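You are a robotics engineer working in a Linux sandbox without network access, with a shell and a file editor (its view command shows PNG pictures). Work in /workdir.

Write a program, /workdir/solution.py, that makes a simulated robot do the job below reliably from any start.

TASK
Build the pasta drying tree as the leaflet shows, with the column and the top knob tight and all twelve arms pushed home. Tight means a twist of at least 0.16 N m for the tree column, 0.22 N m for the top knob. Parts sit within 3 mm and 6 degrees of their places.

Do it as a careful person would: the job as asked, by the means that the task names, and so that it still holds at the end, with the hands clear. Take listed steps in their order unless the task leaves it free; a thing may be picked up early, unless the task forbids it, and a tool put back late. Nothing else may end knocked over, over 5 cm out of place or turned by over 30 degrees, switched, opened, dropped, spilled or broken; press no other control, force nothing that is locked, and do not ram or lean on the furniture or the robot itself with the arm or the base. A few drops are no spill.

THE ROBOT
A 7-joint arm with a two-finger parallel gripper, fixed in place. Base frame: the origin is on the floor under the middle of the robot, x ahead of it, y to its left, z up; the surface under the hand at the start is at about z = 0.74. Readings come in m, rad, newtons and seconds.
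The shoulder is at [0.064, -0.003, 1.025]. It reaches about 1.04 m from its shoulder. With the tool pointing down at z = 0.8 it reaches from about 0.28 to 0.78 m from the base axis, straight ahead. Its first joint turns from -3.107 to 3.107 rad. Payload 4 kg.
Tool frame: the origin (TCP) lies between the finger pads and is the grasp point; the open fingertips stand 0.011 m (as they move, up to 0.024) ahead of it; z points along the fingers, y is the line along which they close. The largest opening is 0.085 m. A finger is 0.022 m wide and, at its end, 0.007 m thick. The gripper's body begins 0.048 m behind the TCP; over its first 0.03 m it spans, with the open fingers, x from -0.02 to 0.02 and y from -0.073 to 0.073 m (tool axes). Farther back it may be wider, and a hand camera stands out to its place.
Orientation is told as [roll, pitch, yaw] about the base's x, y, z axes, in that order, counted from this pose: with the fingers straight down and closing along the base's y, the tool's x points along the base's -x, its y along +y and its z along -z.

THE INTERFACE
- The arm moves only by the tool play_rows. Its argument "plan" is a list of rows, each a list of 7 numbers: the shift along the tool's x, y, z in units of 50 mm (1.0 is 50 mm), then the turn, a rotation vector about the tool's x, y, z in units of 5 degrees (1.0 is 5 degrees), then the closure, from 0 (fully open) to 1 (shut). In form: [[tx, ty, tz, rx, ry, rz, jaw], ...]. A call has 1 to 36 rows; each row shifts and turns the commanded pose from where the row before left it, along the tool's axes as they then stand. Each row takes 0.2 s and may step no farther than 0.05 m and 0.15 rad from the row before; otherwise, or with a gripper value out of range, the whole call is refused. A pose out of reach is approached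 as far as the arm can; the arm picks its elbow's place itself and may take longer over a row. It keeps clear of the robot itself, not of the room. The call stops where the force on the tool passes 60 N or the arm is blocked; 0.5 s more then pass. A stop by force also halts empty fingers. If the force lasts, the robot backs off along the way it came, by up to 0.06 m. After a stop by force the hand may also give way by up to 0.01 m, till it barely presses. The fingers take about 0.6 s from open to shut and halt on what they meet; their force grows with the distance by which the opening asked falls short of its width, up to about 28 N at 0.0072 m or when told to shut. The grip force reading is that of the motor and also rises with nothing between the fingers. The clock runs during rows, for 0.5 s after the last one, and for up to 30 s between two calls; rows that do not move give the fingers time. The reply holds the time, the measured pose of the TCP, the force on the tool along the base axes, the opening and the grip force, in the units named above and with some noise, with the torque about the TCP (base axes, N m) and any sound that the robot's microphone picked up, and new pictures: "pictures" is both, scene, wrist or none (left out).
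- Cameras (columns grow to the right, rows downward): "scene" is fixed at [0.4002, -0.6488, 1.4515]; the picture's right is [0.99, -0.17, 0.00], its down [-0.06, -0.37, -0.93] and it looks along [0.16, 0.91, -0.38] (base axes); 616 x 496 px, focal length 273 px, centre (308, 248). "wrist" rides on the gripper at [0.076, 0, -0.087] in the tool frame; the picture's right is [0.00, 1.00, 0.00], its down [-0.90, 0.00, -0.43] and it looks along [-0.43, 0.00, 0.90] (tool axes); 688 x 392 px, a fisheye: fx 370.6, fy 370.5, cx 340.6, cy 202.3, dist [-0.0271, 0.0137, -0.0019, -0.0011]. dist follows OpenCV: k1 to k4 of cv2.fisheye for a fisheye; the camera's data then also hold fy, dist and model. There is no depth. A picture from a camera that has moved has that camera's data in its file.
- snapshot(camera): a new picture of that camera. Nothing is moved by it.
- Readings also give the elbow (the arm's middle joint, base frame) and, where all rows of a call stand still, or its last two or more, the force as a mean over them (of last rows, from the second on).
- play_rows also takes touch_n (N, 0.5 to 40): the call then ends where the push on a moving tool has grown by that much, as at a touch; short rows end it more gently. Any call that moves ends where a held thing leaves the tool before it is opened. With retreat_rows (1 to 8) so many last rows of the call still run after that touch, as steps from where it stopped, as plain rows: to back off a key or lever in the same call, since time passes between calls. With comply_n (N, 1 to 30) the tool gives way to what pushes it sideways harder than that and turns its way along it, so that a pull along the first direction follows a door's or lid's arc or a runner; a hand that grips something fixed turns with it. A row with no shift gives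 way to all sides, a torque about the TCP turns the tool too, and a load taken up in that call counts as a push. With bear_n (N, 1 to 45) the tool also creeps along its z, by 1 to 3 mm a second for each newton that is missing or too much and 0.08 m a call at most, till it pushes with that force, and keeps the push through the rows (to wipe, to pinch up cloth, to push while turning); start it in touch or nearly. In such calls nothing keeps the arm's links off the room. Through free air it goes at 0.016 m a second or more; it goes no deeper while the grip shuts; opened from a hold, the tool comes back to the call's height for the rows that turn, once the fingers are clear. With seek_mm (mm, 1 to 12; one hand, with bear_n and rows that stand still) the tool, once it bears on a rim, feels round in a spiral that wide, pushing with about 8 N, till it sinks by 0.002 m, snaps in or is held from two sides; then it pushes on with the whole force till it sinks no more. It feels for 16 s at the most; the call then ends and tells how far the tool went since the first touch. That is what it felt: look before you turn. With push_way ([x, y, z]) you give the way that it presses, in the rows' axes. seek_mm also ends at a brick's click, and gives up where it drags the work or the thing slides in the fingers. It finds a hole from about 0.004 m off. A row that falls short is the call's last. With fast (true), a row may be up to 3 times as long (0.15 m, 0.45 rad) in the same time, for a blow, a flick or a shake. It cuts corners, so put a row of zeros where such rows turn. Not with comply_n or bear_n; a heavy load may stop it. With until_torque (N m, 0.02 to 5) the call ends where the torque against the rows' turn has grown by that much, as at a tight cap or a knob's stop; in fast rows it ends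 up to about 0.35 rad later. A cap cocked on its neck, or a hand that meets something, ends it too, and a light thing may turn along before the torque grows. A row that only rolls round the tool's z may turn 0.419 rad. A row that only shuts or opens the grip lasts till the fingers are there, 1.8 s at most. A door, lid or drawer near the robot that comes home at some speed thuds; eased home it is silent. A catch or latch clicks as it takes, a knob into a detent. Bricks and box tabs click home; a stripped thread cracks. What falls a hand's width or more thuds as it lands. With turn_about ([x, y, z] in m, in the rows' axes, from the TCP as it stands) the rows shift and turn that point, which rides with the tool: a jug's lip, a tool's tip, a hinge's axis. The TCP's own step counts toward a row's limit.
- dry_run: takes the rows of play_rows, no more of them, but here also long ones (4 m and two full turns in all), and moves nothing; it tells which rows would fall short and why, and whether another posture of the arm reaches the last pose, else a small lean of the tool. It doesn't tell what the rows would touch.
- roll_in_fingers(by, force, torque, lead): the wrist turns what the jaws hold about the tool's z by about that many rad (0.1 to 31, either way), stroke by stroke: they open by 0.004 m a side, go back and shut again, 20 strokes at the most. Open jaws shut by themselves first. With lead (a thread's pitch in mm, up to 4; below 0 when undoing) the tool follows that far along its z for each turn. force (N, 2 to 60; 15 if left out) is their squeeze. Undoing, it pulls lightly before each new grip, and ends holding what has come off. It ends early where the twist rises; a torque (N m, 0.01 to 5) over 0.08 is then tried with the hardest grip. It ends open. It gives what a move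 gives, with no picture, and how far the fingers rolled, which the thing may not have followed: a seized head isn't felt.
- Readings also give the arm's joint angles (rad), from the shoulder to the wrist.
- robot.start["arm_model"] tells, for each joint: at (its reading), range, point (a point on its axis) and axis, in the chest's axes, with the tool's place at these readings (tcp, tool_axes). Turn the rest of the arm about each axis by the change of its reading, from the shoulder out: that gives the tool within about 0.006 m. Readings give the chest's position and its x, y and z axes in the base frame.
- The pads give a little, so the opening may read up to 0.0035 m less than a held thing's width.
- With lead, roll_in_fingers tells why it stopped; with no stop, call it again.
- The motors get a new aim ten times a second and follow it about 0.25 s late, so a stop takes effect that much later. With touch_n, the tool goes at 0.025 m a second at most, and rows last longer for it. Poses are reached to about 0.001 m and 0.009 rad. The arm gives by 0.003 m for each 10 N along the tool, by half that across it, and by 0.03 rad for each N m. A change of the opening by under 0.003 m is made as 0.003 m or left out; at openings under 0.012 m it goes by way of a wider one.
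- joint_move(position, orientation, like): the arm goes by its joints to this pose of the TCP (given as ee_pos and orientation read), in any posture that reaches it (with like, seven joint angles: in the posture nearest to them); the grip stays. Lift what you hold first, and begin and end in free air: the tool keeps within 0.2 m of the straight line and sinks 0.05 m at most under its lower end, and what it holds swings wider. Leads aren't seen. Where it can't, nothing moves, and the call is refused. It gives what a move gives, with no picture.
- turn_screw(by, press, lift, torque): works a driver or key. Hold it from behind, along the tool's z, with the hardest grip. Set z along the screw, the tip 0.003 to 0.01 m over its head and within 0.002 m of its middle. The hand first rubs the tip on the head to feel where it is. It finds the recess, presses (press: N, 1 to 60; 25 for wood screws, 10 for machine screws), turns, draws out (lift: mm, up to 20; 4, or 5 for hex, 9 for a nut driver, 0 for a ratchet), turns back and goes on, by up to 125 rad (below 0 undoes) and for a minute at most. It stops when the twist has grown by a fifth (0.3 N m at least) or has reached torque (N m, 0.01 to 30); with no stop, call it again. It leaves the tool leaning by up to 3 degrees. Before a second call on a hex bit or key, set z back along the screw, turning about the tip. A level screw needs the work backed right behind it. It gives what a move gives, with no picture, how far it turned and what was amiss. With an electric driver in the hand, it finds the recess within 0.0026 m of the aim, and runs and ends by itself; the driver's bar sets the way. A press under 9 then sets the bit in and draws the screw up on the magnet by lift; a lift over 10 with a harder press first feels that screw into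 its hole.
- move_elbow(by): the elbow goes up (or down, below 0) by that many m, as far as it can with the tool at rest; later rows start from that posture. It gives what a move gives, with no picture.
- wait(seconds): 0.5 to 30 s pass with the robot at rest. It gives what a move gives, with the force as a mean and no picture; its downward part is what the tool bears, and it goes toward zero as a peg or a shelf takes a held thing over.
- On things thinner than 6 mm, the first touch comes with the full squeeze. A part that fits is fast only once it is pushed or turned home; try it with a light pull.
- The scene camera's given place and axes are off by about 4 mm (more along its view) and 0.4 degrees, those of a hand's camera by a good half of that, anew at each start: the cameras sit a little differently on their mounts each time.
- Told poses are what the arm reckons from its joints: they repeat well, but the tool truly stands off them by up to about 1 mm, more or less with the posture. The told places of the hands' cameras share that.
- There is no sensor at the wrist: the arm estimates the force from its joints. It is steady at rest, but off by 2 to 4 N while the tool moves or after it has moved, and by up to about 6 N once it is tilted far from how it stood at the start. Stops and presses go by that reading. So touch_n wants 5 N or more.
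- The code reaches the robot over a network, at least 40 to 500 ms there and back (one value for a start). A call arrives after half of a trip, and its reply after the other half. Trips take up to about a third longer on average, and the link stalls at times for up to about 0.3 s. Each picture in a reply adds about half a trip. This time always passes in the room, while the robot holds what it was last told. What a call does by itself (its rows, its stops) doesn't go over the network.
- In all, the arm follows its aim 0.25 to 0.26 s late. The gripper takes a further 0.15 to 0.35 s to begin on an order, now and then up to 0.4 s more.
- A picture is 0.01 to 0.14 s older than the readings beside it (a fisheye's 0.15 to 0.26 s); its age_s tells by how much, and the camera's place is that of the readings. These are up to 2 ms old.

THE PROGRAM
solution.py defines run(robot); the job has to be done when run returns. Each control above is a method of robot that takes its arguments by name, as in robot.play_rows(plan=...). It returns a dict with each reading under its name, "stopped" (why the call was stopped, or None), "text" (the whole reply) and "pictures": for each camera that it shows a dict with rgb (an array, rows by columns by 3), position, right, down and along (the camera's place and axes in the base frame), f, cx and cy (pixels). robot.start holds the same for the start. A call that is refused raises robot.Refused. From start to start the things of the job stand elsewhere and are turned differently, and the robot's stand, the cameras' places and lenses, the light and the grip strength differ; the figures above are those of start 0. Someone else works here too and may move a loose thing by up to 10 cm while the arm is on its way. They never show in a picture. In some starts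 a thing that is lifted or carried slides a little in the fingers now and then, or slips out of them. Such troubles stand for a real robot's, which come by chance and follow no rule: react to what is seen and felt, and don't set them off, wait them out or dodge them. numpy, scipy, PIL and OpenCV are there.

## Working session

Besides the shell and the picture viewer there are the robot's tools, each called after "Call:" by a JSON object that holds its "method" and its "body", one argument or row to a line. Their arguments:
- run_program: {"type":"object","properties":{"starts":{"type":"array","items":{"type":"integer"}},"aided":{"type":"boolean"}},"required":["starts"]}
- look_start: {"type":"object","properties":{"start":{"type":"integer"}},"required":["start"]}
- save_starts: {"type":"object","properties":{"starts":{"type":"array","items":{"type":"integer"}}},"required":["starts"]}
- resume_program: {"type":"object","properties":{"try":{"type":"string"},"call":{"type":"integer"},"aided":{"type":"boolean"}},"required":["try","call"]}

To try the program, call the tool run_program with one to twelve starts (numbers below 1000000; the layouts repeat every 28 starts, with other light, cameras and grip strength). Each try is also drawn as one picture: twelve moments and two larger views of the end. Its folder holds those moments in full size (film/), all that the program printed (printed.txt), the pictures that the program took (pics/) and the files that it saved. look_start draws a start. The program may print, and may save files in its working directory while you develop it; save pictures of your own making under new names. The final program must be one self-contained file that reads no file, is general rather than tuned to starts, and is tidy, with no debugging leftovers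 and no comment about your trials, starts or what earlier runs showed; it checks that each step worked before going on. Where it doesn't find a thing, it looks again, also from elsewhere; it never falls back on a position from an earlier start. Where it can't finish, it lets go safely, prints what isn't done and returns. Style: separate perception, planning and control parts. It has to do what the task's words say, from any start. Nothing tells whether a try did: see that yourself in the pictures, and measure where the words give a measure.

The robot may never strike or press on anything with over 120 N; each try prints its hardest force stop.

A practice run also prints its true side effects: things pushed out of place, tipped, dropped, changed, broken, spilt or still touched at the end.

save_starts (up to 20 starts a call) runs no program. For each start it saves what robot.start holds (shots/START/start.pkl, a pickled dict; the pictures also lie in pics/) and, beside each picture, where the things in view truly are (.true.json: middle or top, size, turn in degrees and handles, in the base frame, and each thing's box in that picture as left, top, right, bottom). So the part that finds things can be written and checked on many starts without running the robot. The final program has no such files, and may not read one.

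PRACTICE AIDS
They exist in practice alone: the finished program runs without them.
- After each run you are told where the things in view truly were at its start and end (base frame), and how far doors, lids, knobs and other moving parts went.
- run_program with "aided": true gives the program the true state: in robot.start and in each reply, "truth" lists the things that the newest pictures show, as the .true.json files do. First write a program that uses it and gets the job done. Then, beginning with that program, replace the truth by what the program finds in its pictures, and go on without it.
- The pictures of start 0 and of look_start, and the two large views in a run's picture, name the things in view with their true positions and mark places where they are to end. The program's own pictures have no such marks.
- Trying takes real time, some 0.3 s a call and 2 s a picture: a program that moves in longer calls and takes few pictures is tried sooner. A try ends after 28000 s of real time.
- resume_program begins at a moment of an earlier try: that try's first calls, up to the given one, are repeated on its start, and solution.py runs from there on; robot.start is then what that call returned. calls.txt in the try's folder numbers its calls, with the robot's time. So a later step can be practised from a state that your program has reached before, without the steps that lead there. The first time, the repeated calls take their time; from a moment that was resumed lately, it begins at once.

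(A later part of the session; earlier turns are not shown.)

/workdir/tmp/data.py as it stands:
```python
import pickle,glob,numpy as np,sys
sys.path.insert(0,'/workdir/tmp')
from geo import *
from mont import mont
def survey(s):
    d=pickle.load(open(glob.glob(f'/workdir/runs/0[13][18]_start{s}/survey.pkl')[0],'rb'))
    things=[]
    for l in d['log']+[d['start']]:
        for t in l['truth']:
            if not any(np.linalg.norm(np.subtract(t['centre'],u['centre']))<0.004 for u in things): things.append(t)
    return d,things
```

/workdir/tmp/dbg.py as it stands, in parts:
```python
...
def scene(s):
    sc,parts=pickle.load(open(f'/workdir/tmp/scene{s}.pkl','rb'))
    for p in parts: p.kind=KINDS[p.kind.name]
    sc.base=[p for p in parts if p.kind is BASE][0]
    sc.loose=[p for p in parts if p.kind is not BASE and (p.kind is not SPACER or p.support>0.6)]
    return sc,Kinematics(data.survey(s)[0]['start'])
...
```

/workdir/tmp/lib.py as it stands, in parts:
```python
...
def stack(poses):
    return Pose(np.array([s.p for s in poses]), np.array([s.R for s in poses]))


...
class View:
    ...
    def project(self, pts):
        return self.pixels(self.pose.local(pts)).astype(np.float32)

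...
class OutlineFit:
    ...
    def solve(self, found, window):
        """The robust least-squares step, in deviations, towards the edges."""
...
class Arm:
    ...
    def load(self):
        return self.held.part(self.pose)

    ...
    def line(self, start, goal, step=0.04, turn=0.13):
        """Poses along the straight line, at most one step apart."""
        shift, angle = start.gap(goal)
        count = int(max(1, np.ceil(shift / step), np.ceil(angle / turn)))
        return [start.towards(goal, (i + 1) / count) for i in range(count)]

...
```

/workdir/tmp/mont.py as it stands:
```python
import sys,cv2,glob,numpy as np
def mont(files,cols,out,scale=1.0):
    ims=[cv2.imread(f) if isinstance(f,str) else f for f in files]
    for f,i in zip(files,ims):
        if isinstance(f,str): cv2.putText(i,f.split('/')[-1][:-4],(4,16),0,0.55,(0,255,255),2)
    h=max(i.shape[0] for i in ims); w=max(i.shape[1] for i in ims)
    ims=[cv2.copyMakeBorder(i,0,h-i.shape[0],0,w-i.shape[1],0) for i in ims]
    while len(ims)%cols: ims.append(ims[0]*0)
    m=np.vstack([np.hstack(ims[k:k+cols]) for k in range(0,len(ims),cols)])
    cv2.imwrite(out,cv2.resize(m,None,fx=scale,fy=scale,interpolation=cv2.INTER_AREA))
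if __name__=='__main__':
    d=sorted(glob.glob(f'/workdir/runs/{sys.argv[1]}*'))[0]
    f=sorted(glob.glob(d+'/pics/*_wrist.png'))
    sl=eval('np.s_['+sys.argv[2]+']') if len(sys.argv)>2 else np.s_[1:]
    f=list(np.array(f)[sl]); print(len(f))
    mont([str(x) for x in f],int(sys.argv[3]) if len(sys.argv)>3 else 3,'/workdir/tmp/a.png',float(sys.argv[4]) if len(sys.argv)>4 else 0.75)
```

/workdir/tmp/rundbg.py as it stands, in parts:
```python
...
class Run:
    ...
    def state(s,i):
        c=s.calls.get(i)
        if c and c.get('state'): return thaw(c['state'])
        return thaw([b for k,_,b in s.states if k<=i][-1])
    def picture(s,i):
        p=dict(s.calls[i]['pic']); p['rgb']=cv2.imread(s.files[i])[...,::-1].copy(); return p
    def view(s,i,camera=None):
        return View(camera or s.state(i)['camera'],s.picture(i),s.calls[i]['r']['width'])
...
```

View /workdir/tmp/a.png

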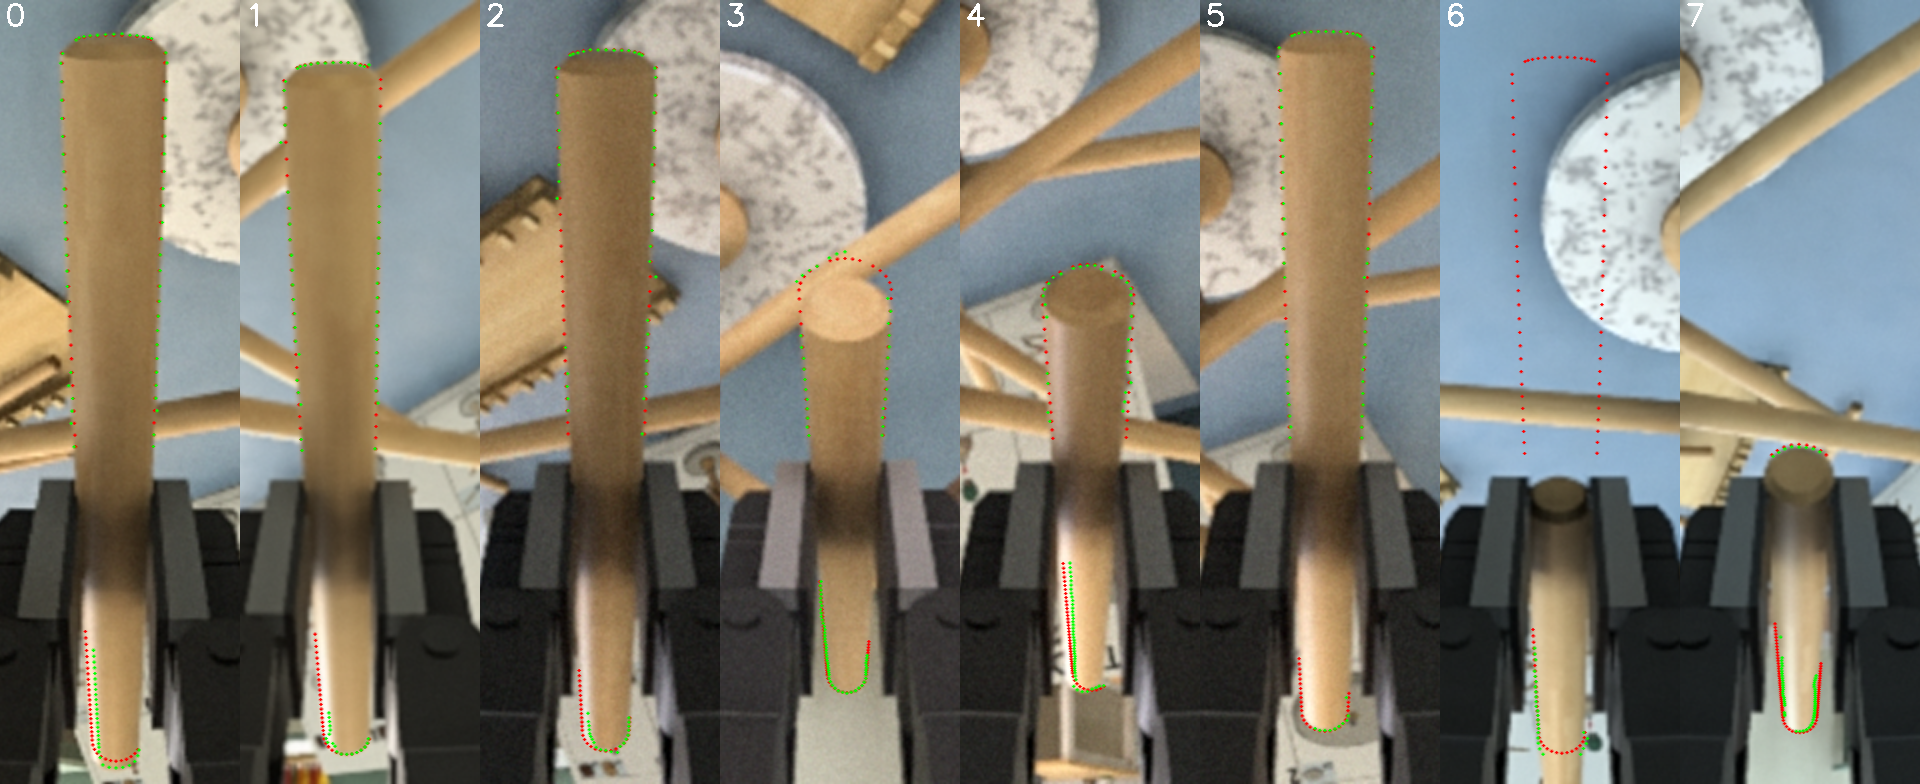

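```bash
cd /workdir && python3 - <<'E'
import cv2,glob,numpy as np,json
a=cv2.imread('/workdir/runs/048_start16/pics/000_scene.png')
ws=[cv2.imread(f) for f in sorted(glob.glob('/workdir/runs/048_start16/pics/0*_wrist.png'))]
a=cv2.resize(a,None,fx=784/496,fy=784/496,interpolation=cv2.INTER_CUBIC)
cv2.imwrite('/workdir/tmp/a.png',np.hstack([a,np.vstack([ws[3],ws[4]])]))
for s in range(18):
    for f in glob.glob(f'/workdir/shots/{s}/pics/*scene.json')[:1] or glob.glob(f'/workdir/runs/*_start{s}/pics/000_scene.json')[:1]:
        j=json.load(open(f)); print(s,j['position'],j['along'])
E
```

```text
0 [0.4002, -0.6488, 1.4515] [0.1581, 0.9115, -0.3796]
1 [0.4005, 0.4995, 1.451] [0.4688, -0.3984, -0.7883]
2 [0.4004, 0.4993, 1.2911] [0.3684, -0.5822, -0.7248]
3 [0.3999, 0.6496, 1.4508] [-0.0647, -0.2803, -0.9577]
4 [0.0508, 0.4994, 1.2912] [0.623, -0.4767, -0.6202]
5 [0.0505, 0.6493, 1.2911] [0.3916, -0.6077, -0.6909]
6 [0.0508, -0.6495, 1.4512] [0.5899, 0.4424, -0.6755]
7 [0.3999, 0.6494, 1.4509] [-0.0584, -0.4783, -0.8762]
8 [0.0508, -0.6494, 1.2913] [0.6576, 0.4861, -0.5756]
9 [0.0505, 0.5, 1.4509] [0.3964, 0.0193, -0.9179]
10 [0.0507, -0.6493, 1.4512] [0.552, 0.5529, -0.6242]
11 [0.2203, 0.5, 1.4507] [0.2283, 0.0069, -0.9736]
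12 [0.3999, 0.4997, 1.4508] [-0.0805, -0.232, -0.9694]
13 [0.3998, 0.4997, 1.2908] [-0.1824, -0.2728, -0.9446]
14 [0.3997, 0.6494, 1.4509] [-0.2209, -0.4758, -0.8514]
15 [0.3997, 0.6496, 1.2909] [-0.2144, -0.3157, -0.9243]
16 [0.0501, 0.6498, 1.4508] [0.0713, -0.2201, -0.9729]
17 [0.3999, 0.6494, 1.4509] [-0.0911, -0.4834, -0.8706]
```

View /workdir/tmp/a.png

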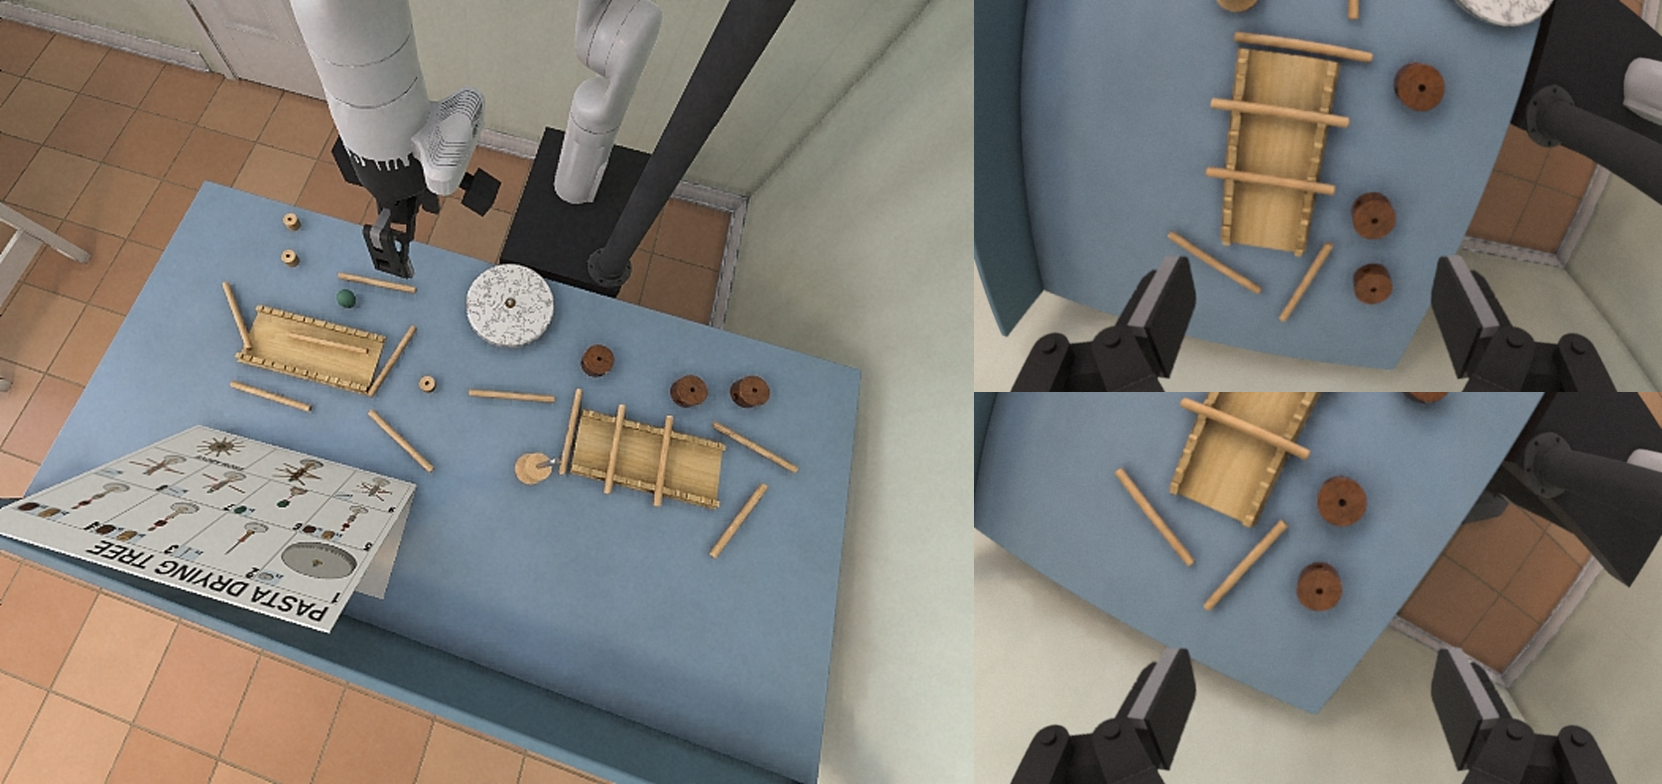

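```bash
cd /workdir && ls shots/0 shots/0/pics; python3 - <<'E'
import cv2,glob,numpy as np,json
ims=[]
for s in range(18):
    f=(glob.glob(f'/workdir/shots/{s}/pics/*scene.png')[:1] or glob.glob(f'/workdir/runs/*_start{s}/pics/000_scene.png')[:1])[0]
    a=cv2.resize(cv2.imread(f),(400,322),interpolation=cv2.INTER_AREA); cv2.putText(a,str(s),(5,25),0,0.9,(0,0,255),2); ims.append(a)
ims+= [ims[0]*0]*2
cv2.imwrite('tmp/a.png',np.vstack([np.hstack(ims[i:i+5]) for i in range(0,20,5)]))
E
```

```text
shots/0:
pics
start.pkl

shots/0/pics:
000_scene.json
000_scene.png
000_scene.true.json
000_wrist.json
000_wrist.png
000_wrist.true.json
```

View /workdir/tmp/a.png

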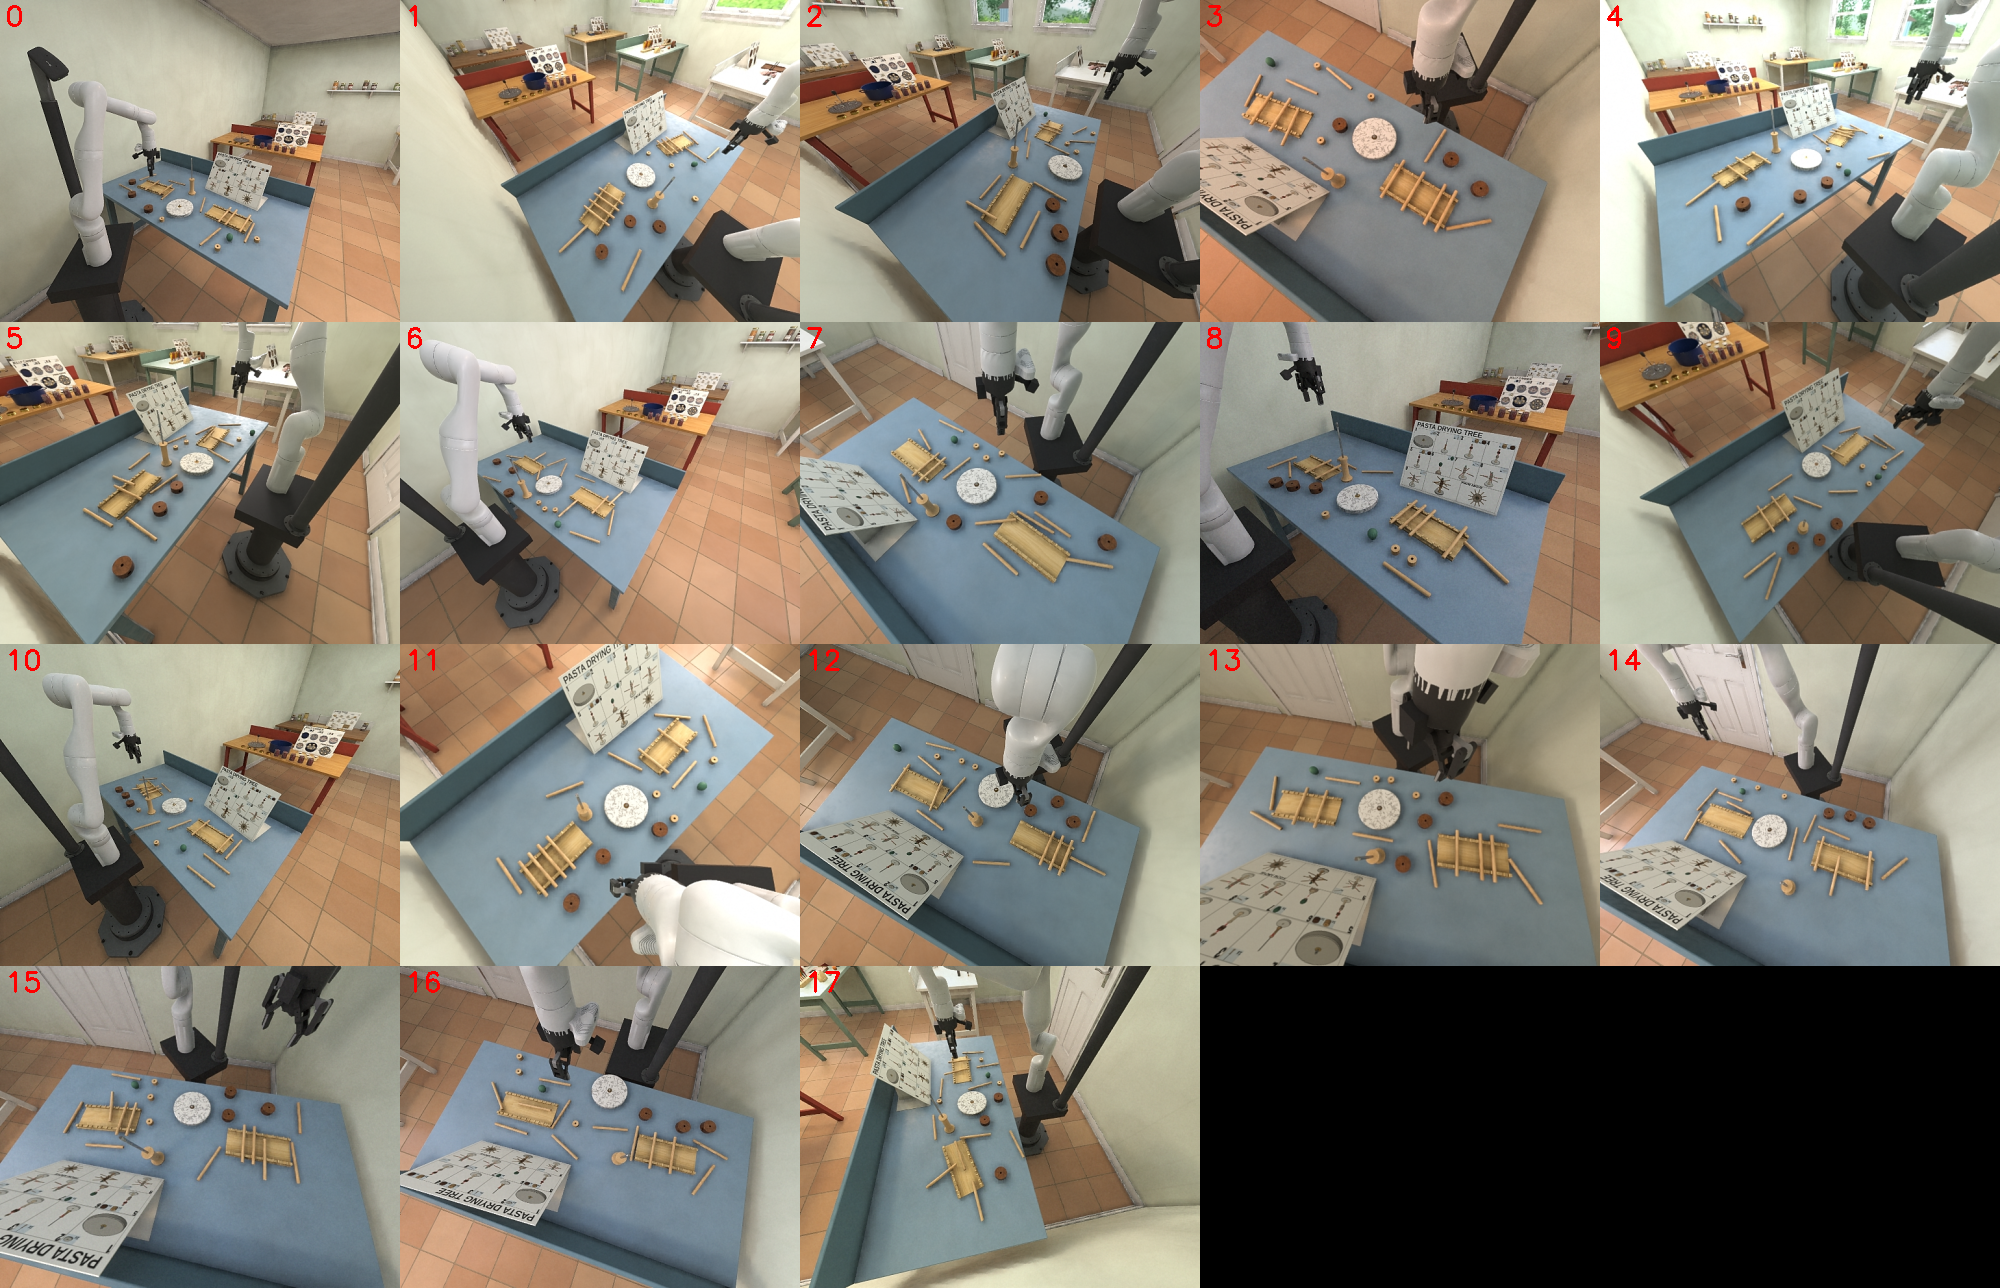

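```bash
cd /workdir && cat > tmp/t_mast.py <<'E'
import cv2,glob,numpy as np,json,sys
def load(s):
    f=(glob.glob(f'/workdir/shots/{s}/pics/*scene.png')[:1] or glob.glob(f'/workdir/runs/*_start{s}/pics/000_scene.png')[:1])[0]
    return cv2.imread(f), json.load(open(f[:-4]+'.json'))
def proj(j,p):
    d=np.asarray(p)-j['position']; z=d@j['along']
    return np.stack([j['cx']+j['f']*(d@j['right'])/z, j['cy']+j['f']*(d@j['down'])/z],-1)
def ray(j,u,v):
    d=np.array(j['along'])+(u-j['cx'])/j['f']*np.array(j['right'])+(v-j['cy'])/j['f']*np.array(j['down'])
    return np.array(j['position']),d/np.linalg.norm(d)
def tri(rs):
    A=sum(np.eye(3)-np.outer(d,d) for p,d in rs); b=sum((np.eye(3)-np.outer(d,d))@p for p,d in rs)
    x=np.linalg.solve(A,b); return x,[np.linalg.norm(np.cross(x-p,d)) for p,d in rs]
if __name__=='__main__':
    ims=[]
    for s in (0,5,17,16,14,10):
        a,j=load(s); a=np.clip(255*(a/255.)**0.6,0,255).astype(np.uint8)
        for u in range(0,616,50): cv2.line(a,(u,0),(u,8),(0,0,255)); cv2.putText(a,str(u),(u,20),0,0.35,(0,0,255))
        for v in range(0,496,50): cv2.line(a,(0,v),(8,v),(0,0,255)); cv2.putText(a,str(v),(9,v+4),0,0.35,(0,0,255))
        ims.append(a)
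    cv2.imwrite('/workdir/tmp/a.png',np.vstack([np.hstack(ims[:3]),np.hstack(ims[3:])]))
E
python3 tmp/t_mast.py
```

```text
(no output)
```

View /workdir/tmp/a.png

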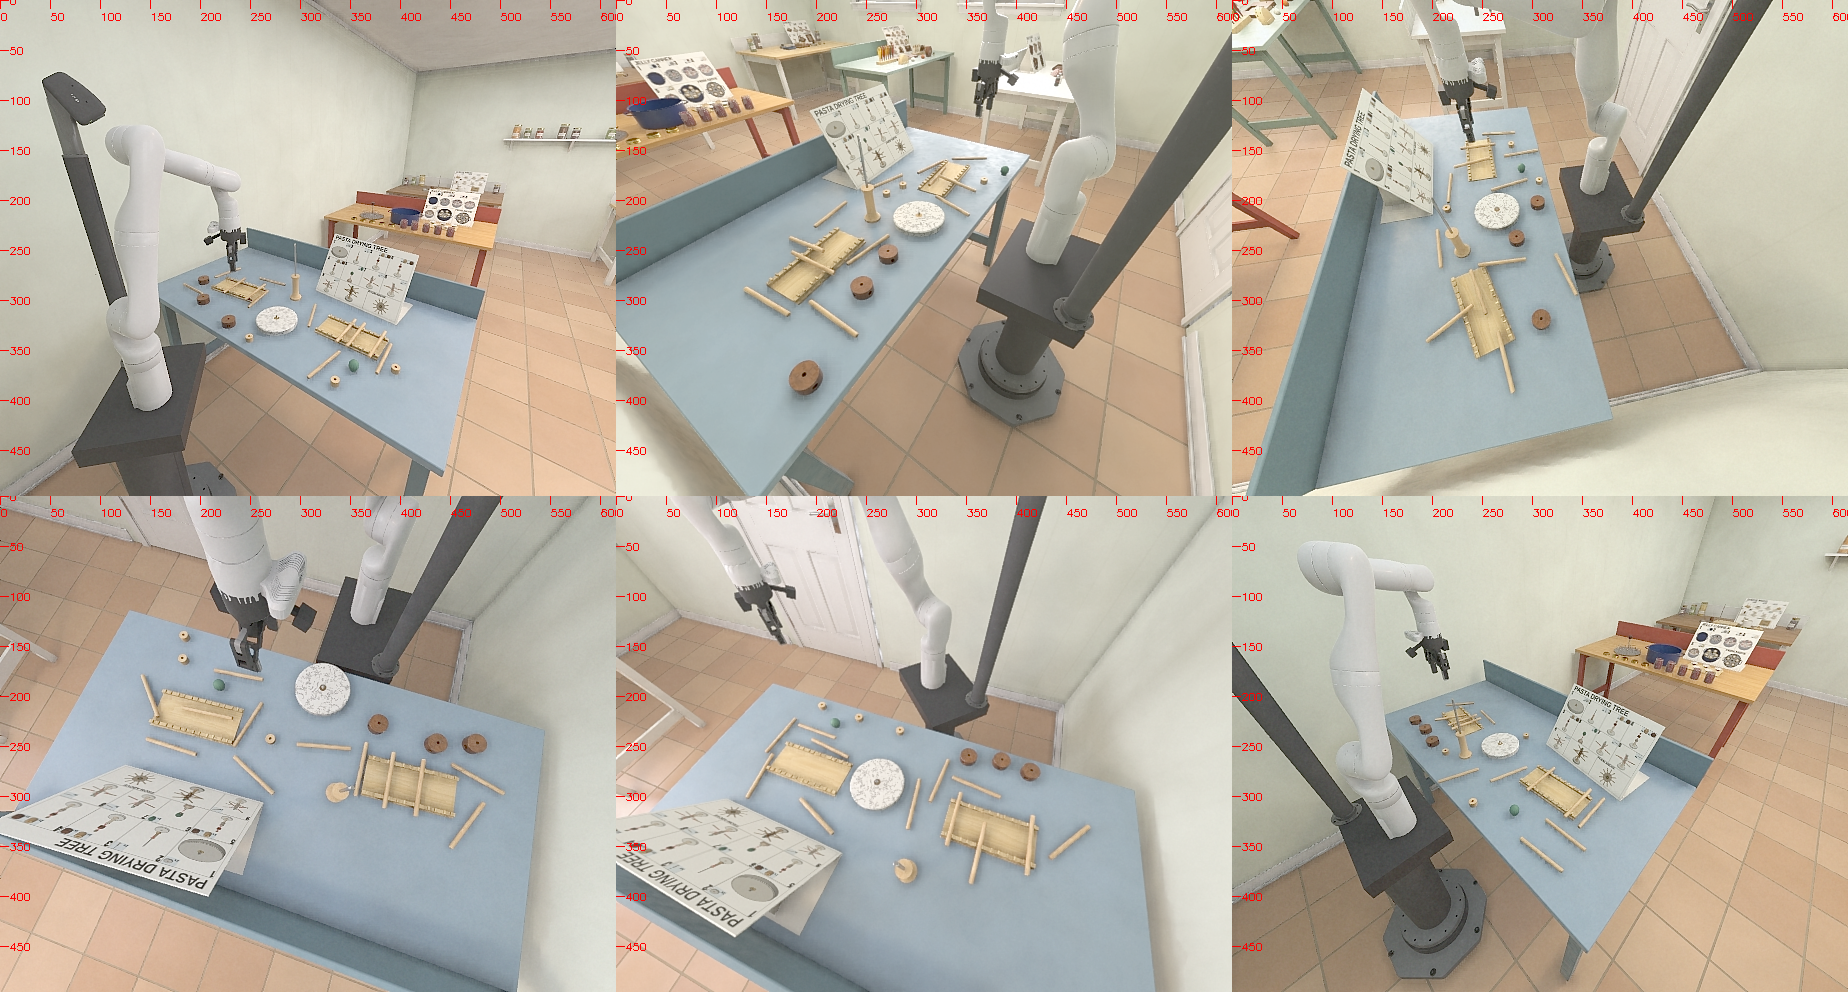

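```bash
cd /workdir && cat > tmp/t_mast2.py <<'E'
from t_mast import *
obs={5:(458,312),17:(401,215),16:(386,170),14:(361,201),10:(116,316)}
x,res=tri([ray(load(s)[1],*uv) for s,uv in obs.items()]); print(x,np.round(res,4))
j=load(0)[1]
for uv in ((76,157),(52,75),(100,112),(75,100),(45,80),(105,100),(90,123)):
    p,d=ray(j,*uv); t=((x[:2]-p[:2])@d[:2])/(d[:2]@d[:2]); print(uv,(p+t*d).round(3))
ims=[]
for s in (0,5,17,16,14,10):
    a,j=load(s); a=np.clip(255*(a/255.)**0.6,0,255).astype(np.uint8)
    for z in np.arange(0.75,1.7,0.1):
        ring=[[x[0]+0.028*np.cos(t),x[1]+0.028*np.sin(t),z] for t in np.linspace(0,6.28,24)]
        if min((np.array(ring)-j['position'])@j['along'])>0.05: cv2.polylines(a,[proj(j,ring).astype(np.int32)],True,(0,0,255))
    box=[[-0.13,-0.12,0.74],[0.17,-0.12,.74],[0.17,0.12,.74],[-0.13,0.12,.74]]
    cv2.polylines(a,[proj(j,box).astype(np.int32)],True,(0,255,0))
    ims.append(a)
cv2.imwrite('/workdir/tmp/a.png',np.vstack([np.hstack(ims[:3]),np.hstack(ims[3:])]))
E
cd tmp; python3 t_mast2.py
```

```text
[-0.0545472   0.16900959  0.75320233] [0.0009 0.0157 0.0034 0.0183 0.0038]
(76, 157) [-0.055  0.169  1.402]
(52, 75) [-0.053  0.17   1.581]
(100, 112) [0.013 0.2   1.508]
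(75, 100) [-0.027  0.183  1.532]
(45, 80) [-0.066  0.162  1.569]
(105, 100) [0.029 0.205 1.536]
(90, 123) [-0.012  0.19   1.482]
```

View /workdir/tmp/a.png

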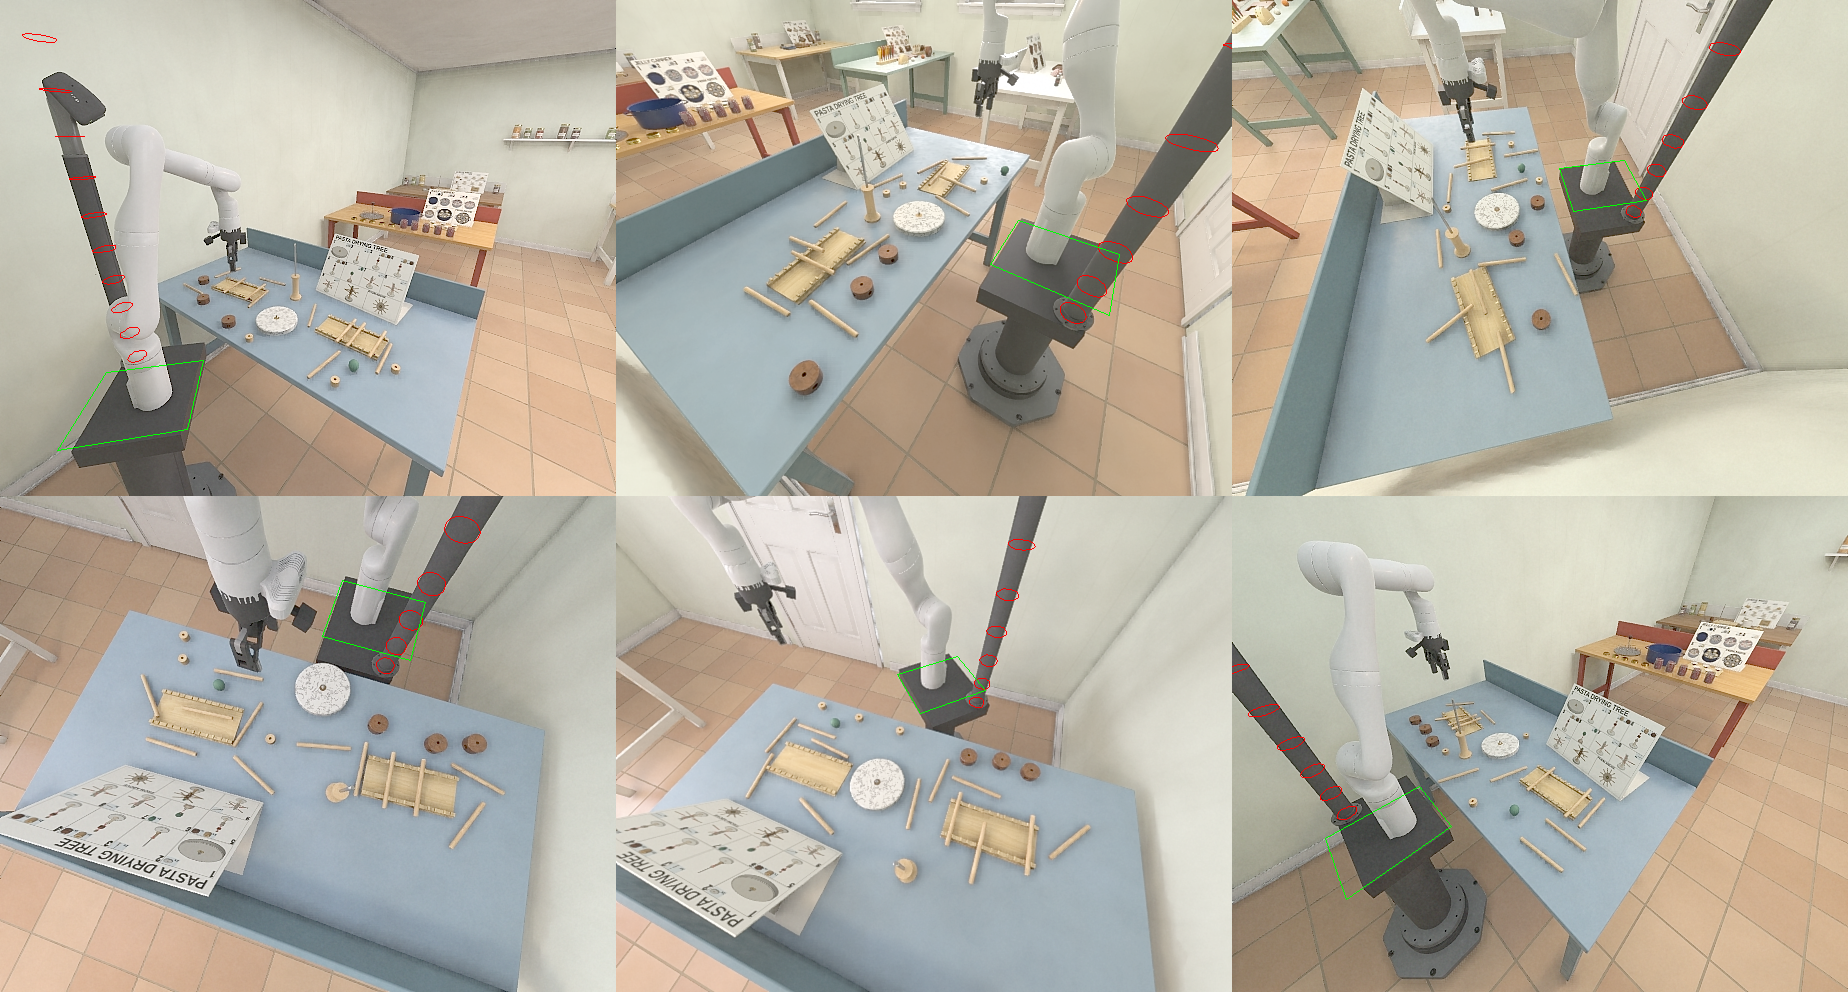

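```bash
cd /workdir && sed -n 351,362p runs/048_start17/trace.txt | cut -c1-220; cat tmp/dbg.py; cat > tmp/t_a.py <<'E'
from rundbg import *
r=Run('048_start17')
tg=np.array([0.545,0.376,0.752])
ims=[]
for i in r.pics:
    if not(i<35 or 564<i<640): continue
    v=r.view(i,r.state(40)['camera']); px=v.project(tg[None])[0]
    if 60<px[0]<630 and 50<px[1]<340:
        a=r.picture(i)['rgb'][...,::-1]
        a=cv2.getRectSubPix(np.ascontiguousarray(a),(220,220),tuple(map(float,px))); a=cv2.resize(a,None,fx=2,fy=2,interpolation=cv2.INTER_CUBIC)
        cv2.putText(a,str(i),(5,25),0,0.8,(0,0,255),2); ims.append(a)
print(len(ims))
ims=(ims+[ims[0]*0]*12)[:12]
cv2.imwrite('/workdir/tmp/a.png',np.vstack([np.hstack(ims[i:i+4]) for i in (0,4,8)]))
E
cd tmp; python3 t_a.py
```

```text
[462 1280s c76] STEP fitting arm 2 of the top hub
[462 1280s c76] pick arm 1.29 lean 1.12 [17.8  0.  90.7]
[466 1287s c77] TROUBLE the arm is no longer where it was seen
[490 1325s c78]    sighted tree 0.88 [ 0.9  1.7 -0.4]
[490 1325s c78]    sighted tree 0.89 [ 1.   2.2 -0.5]
[490 1325s c78] tree [-1.0886  0.1281  0.    ] [0.4544 0.0706 0.74  ]
[490 1325s c78]    yaw 32.50 0.00 22.03
[490 1325s c78]    yaw 38.00 0.00 57.65
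[490 1325s c78]    yaw 0.63 0.52 51.06
[490 1325s c78] stock a0.95 a0.50
[490 1325s c78] pick arm 1.30 lean 1.12 [17.8  0.  90.7]
[494 1337s c82] refit arm 0.48 [-3.4 -0.9 -1.6] [0.6288 0.4594 0.7568]
import sys; sys.path.insert(0,'/workdir/tmp')
import data, geo
from mont import mont
from lib import *
import lib
np.set_printoptions(precision=4,suppress=True,linewidth=200)
def canvas(v,k=2): return cv2.resize(v.picture['rgb'][...,::-1],None,fx=k,fy=k,interpolation=cv2.INTER_CUBIC)
def dots(im,v,pts,col,k=2,r=1):
    for u in v.project(np.reshape(pts,(-1,3))): cv2.circle(im,(int((u[0]+.5)*k*16-8),int((u[1]+.5)*k*16-8)),r*16//2,col,-1,cv2.LINE_AA,4)
def draw(im,v,part,k=2,edges=True):
    e=find_edges(part,v,0)
    if e is None: return
    dots(im,v,e.points,(0,0,255),k,2)
    if edges: dots(im,v,(e.points+(e.offset*e.pixel_size)[:,None]*e.outward)[e.strength>.5],(0,255,0),k,2)
def crop(im,v,p,w,h,k=2):
    u=(v.project(np.reshape(p,(1,3)))[0]*k).astype(int); im=cv2.copyMakeBorder(im,h,h,w,w,0)
    return im[max(0,u[1]+h//2):u[1]+h//2+h,max(0,u[0]+w//2):u[0]+w//2+w].copy()
def svs(s):
    d,th=data.survey(s); cam=HandCamera(); cam.learn_tint([l['pic'] for l in d['log']])
    return [View(cam,l['pic'],0.085) for l in d['log']],th,d
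import pickle
KINDS={k.name:k for k in (BASE,COLUMN,HUB,SPACER,KNOB,ARM)}
def scene(s):
    sc,parts=pickle.load(open(f'/workdir/tmp/scene{s}.pkl','rb'))
    for p in parts: p.kind=KINDS[p.kind.name]
    sc.base=[p for p in parts if p.kind is BASE][0]
    sc.loose=[p for p in parts if p.kind is not BASE and (p.kind is not SPACER or p.support>0.6)]
    return sc,Kinematics(data.survey(s)[0]['start'])
def tree(sc):
    ax=sc.base.pose.p
    sc.mounted=[Part(COLUMN,upright(at_height(ax,TABLE_Z+BASE_HEIGHT)))]
    for l in range(3):
        sc.mounted+=[Part(HUB,upright(at_height(ax,hub_foot(l)))),Part(SPACER,upright(at_height(ax,hub_foot(l)+HUB.length)))]
    sc.mounted+=[Part(KNOB,upright(at_height(ax,hub_foot(3))))]
    sc.loose=sc.of_kind(ARM)
import glob
def cal(s):
    d=pickle.load(open(sorted(glob.glob(f'/workdir/runs/0[34][90]_start{s}/survey.pkl'))[-1],'rb'))
    cam=HandCamera(); cam.learn_tint([l['pic'] for l in d['log'] if l['tag']=='sweep'])
    things=[]
    for l in d['log']+[d['start']]:
        for t in l['truth']:
            if not any(np.linalg.norm(np.subtract(t['centre'],u['centre']))<0.004 for u in things): things.append(t)
    vs=[View(cam,l['pic'],l['opening']) for l in d['log']]
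    for v,l in zip(vs,d['log']): v.tag=l['tag']
    return cam,vs,things,d
20
```

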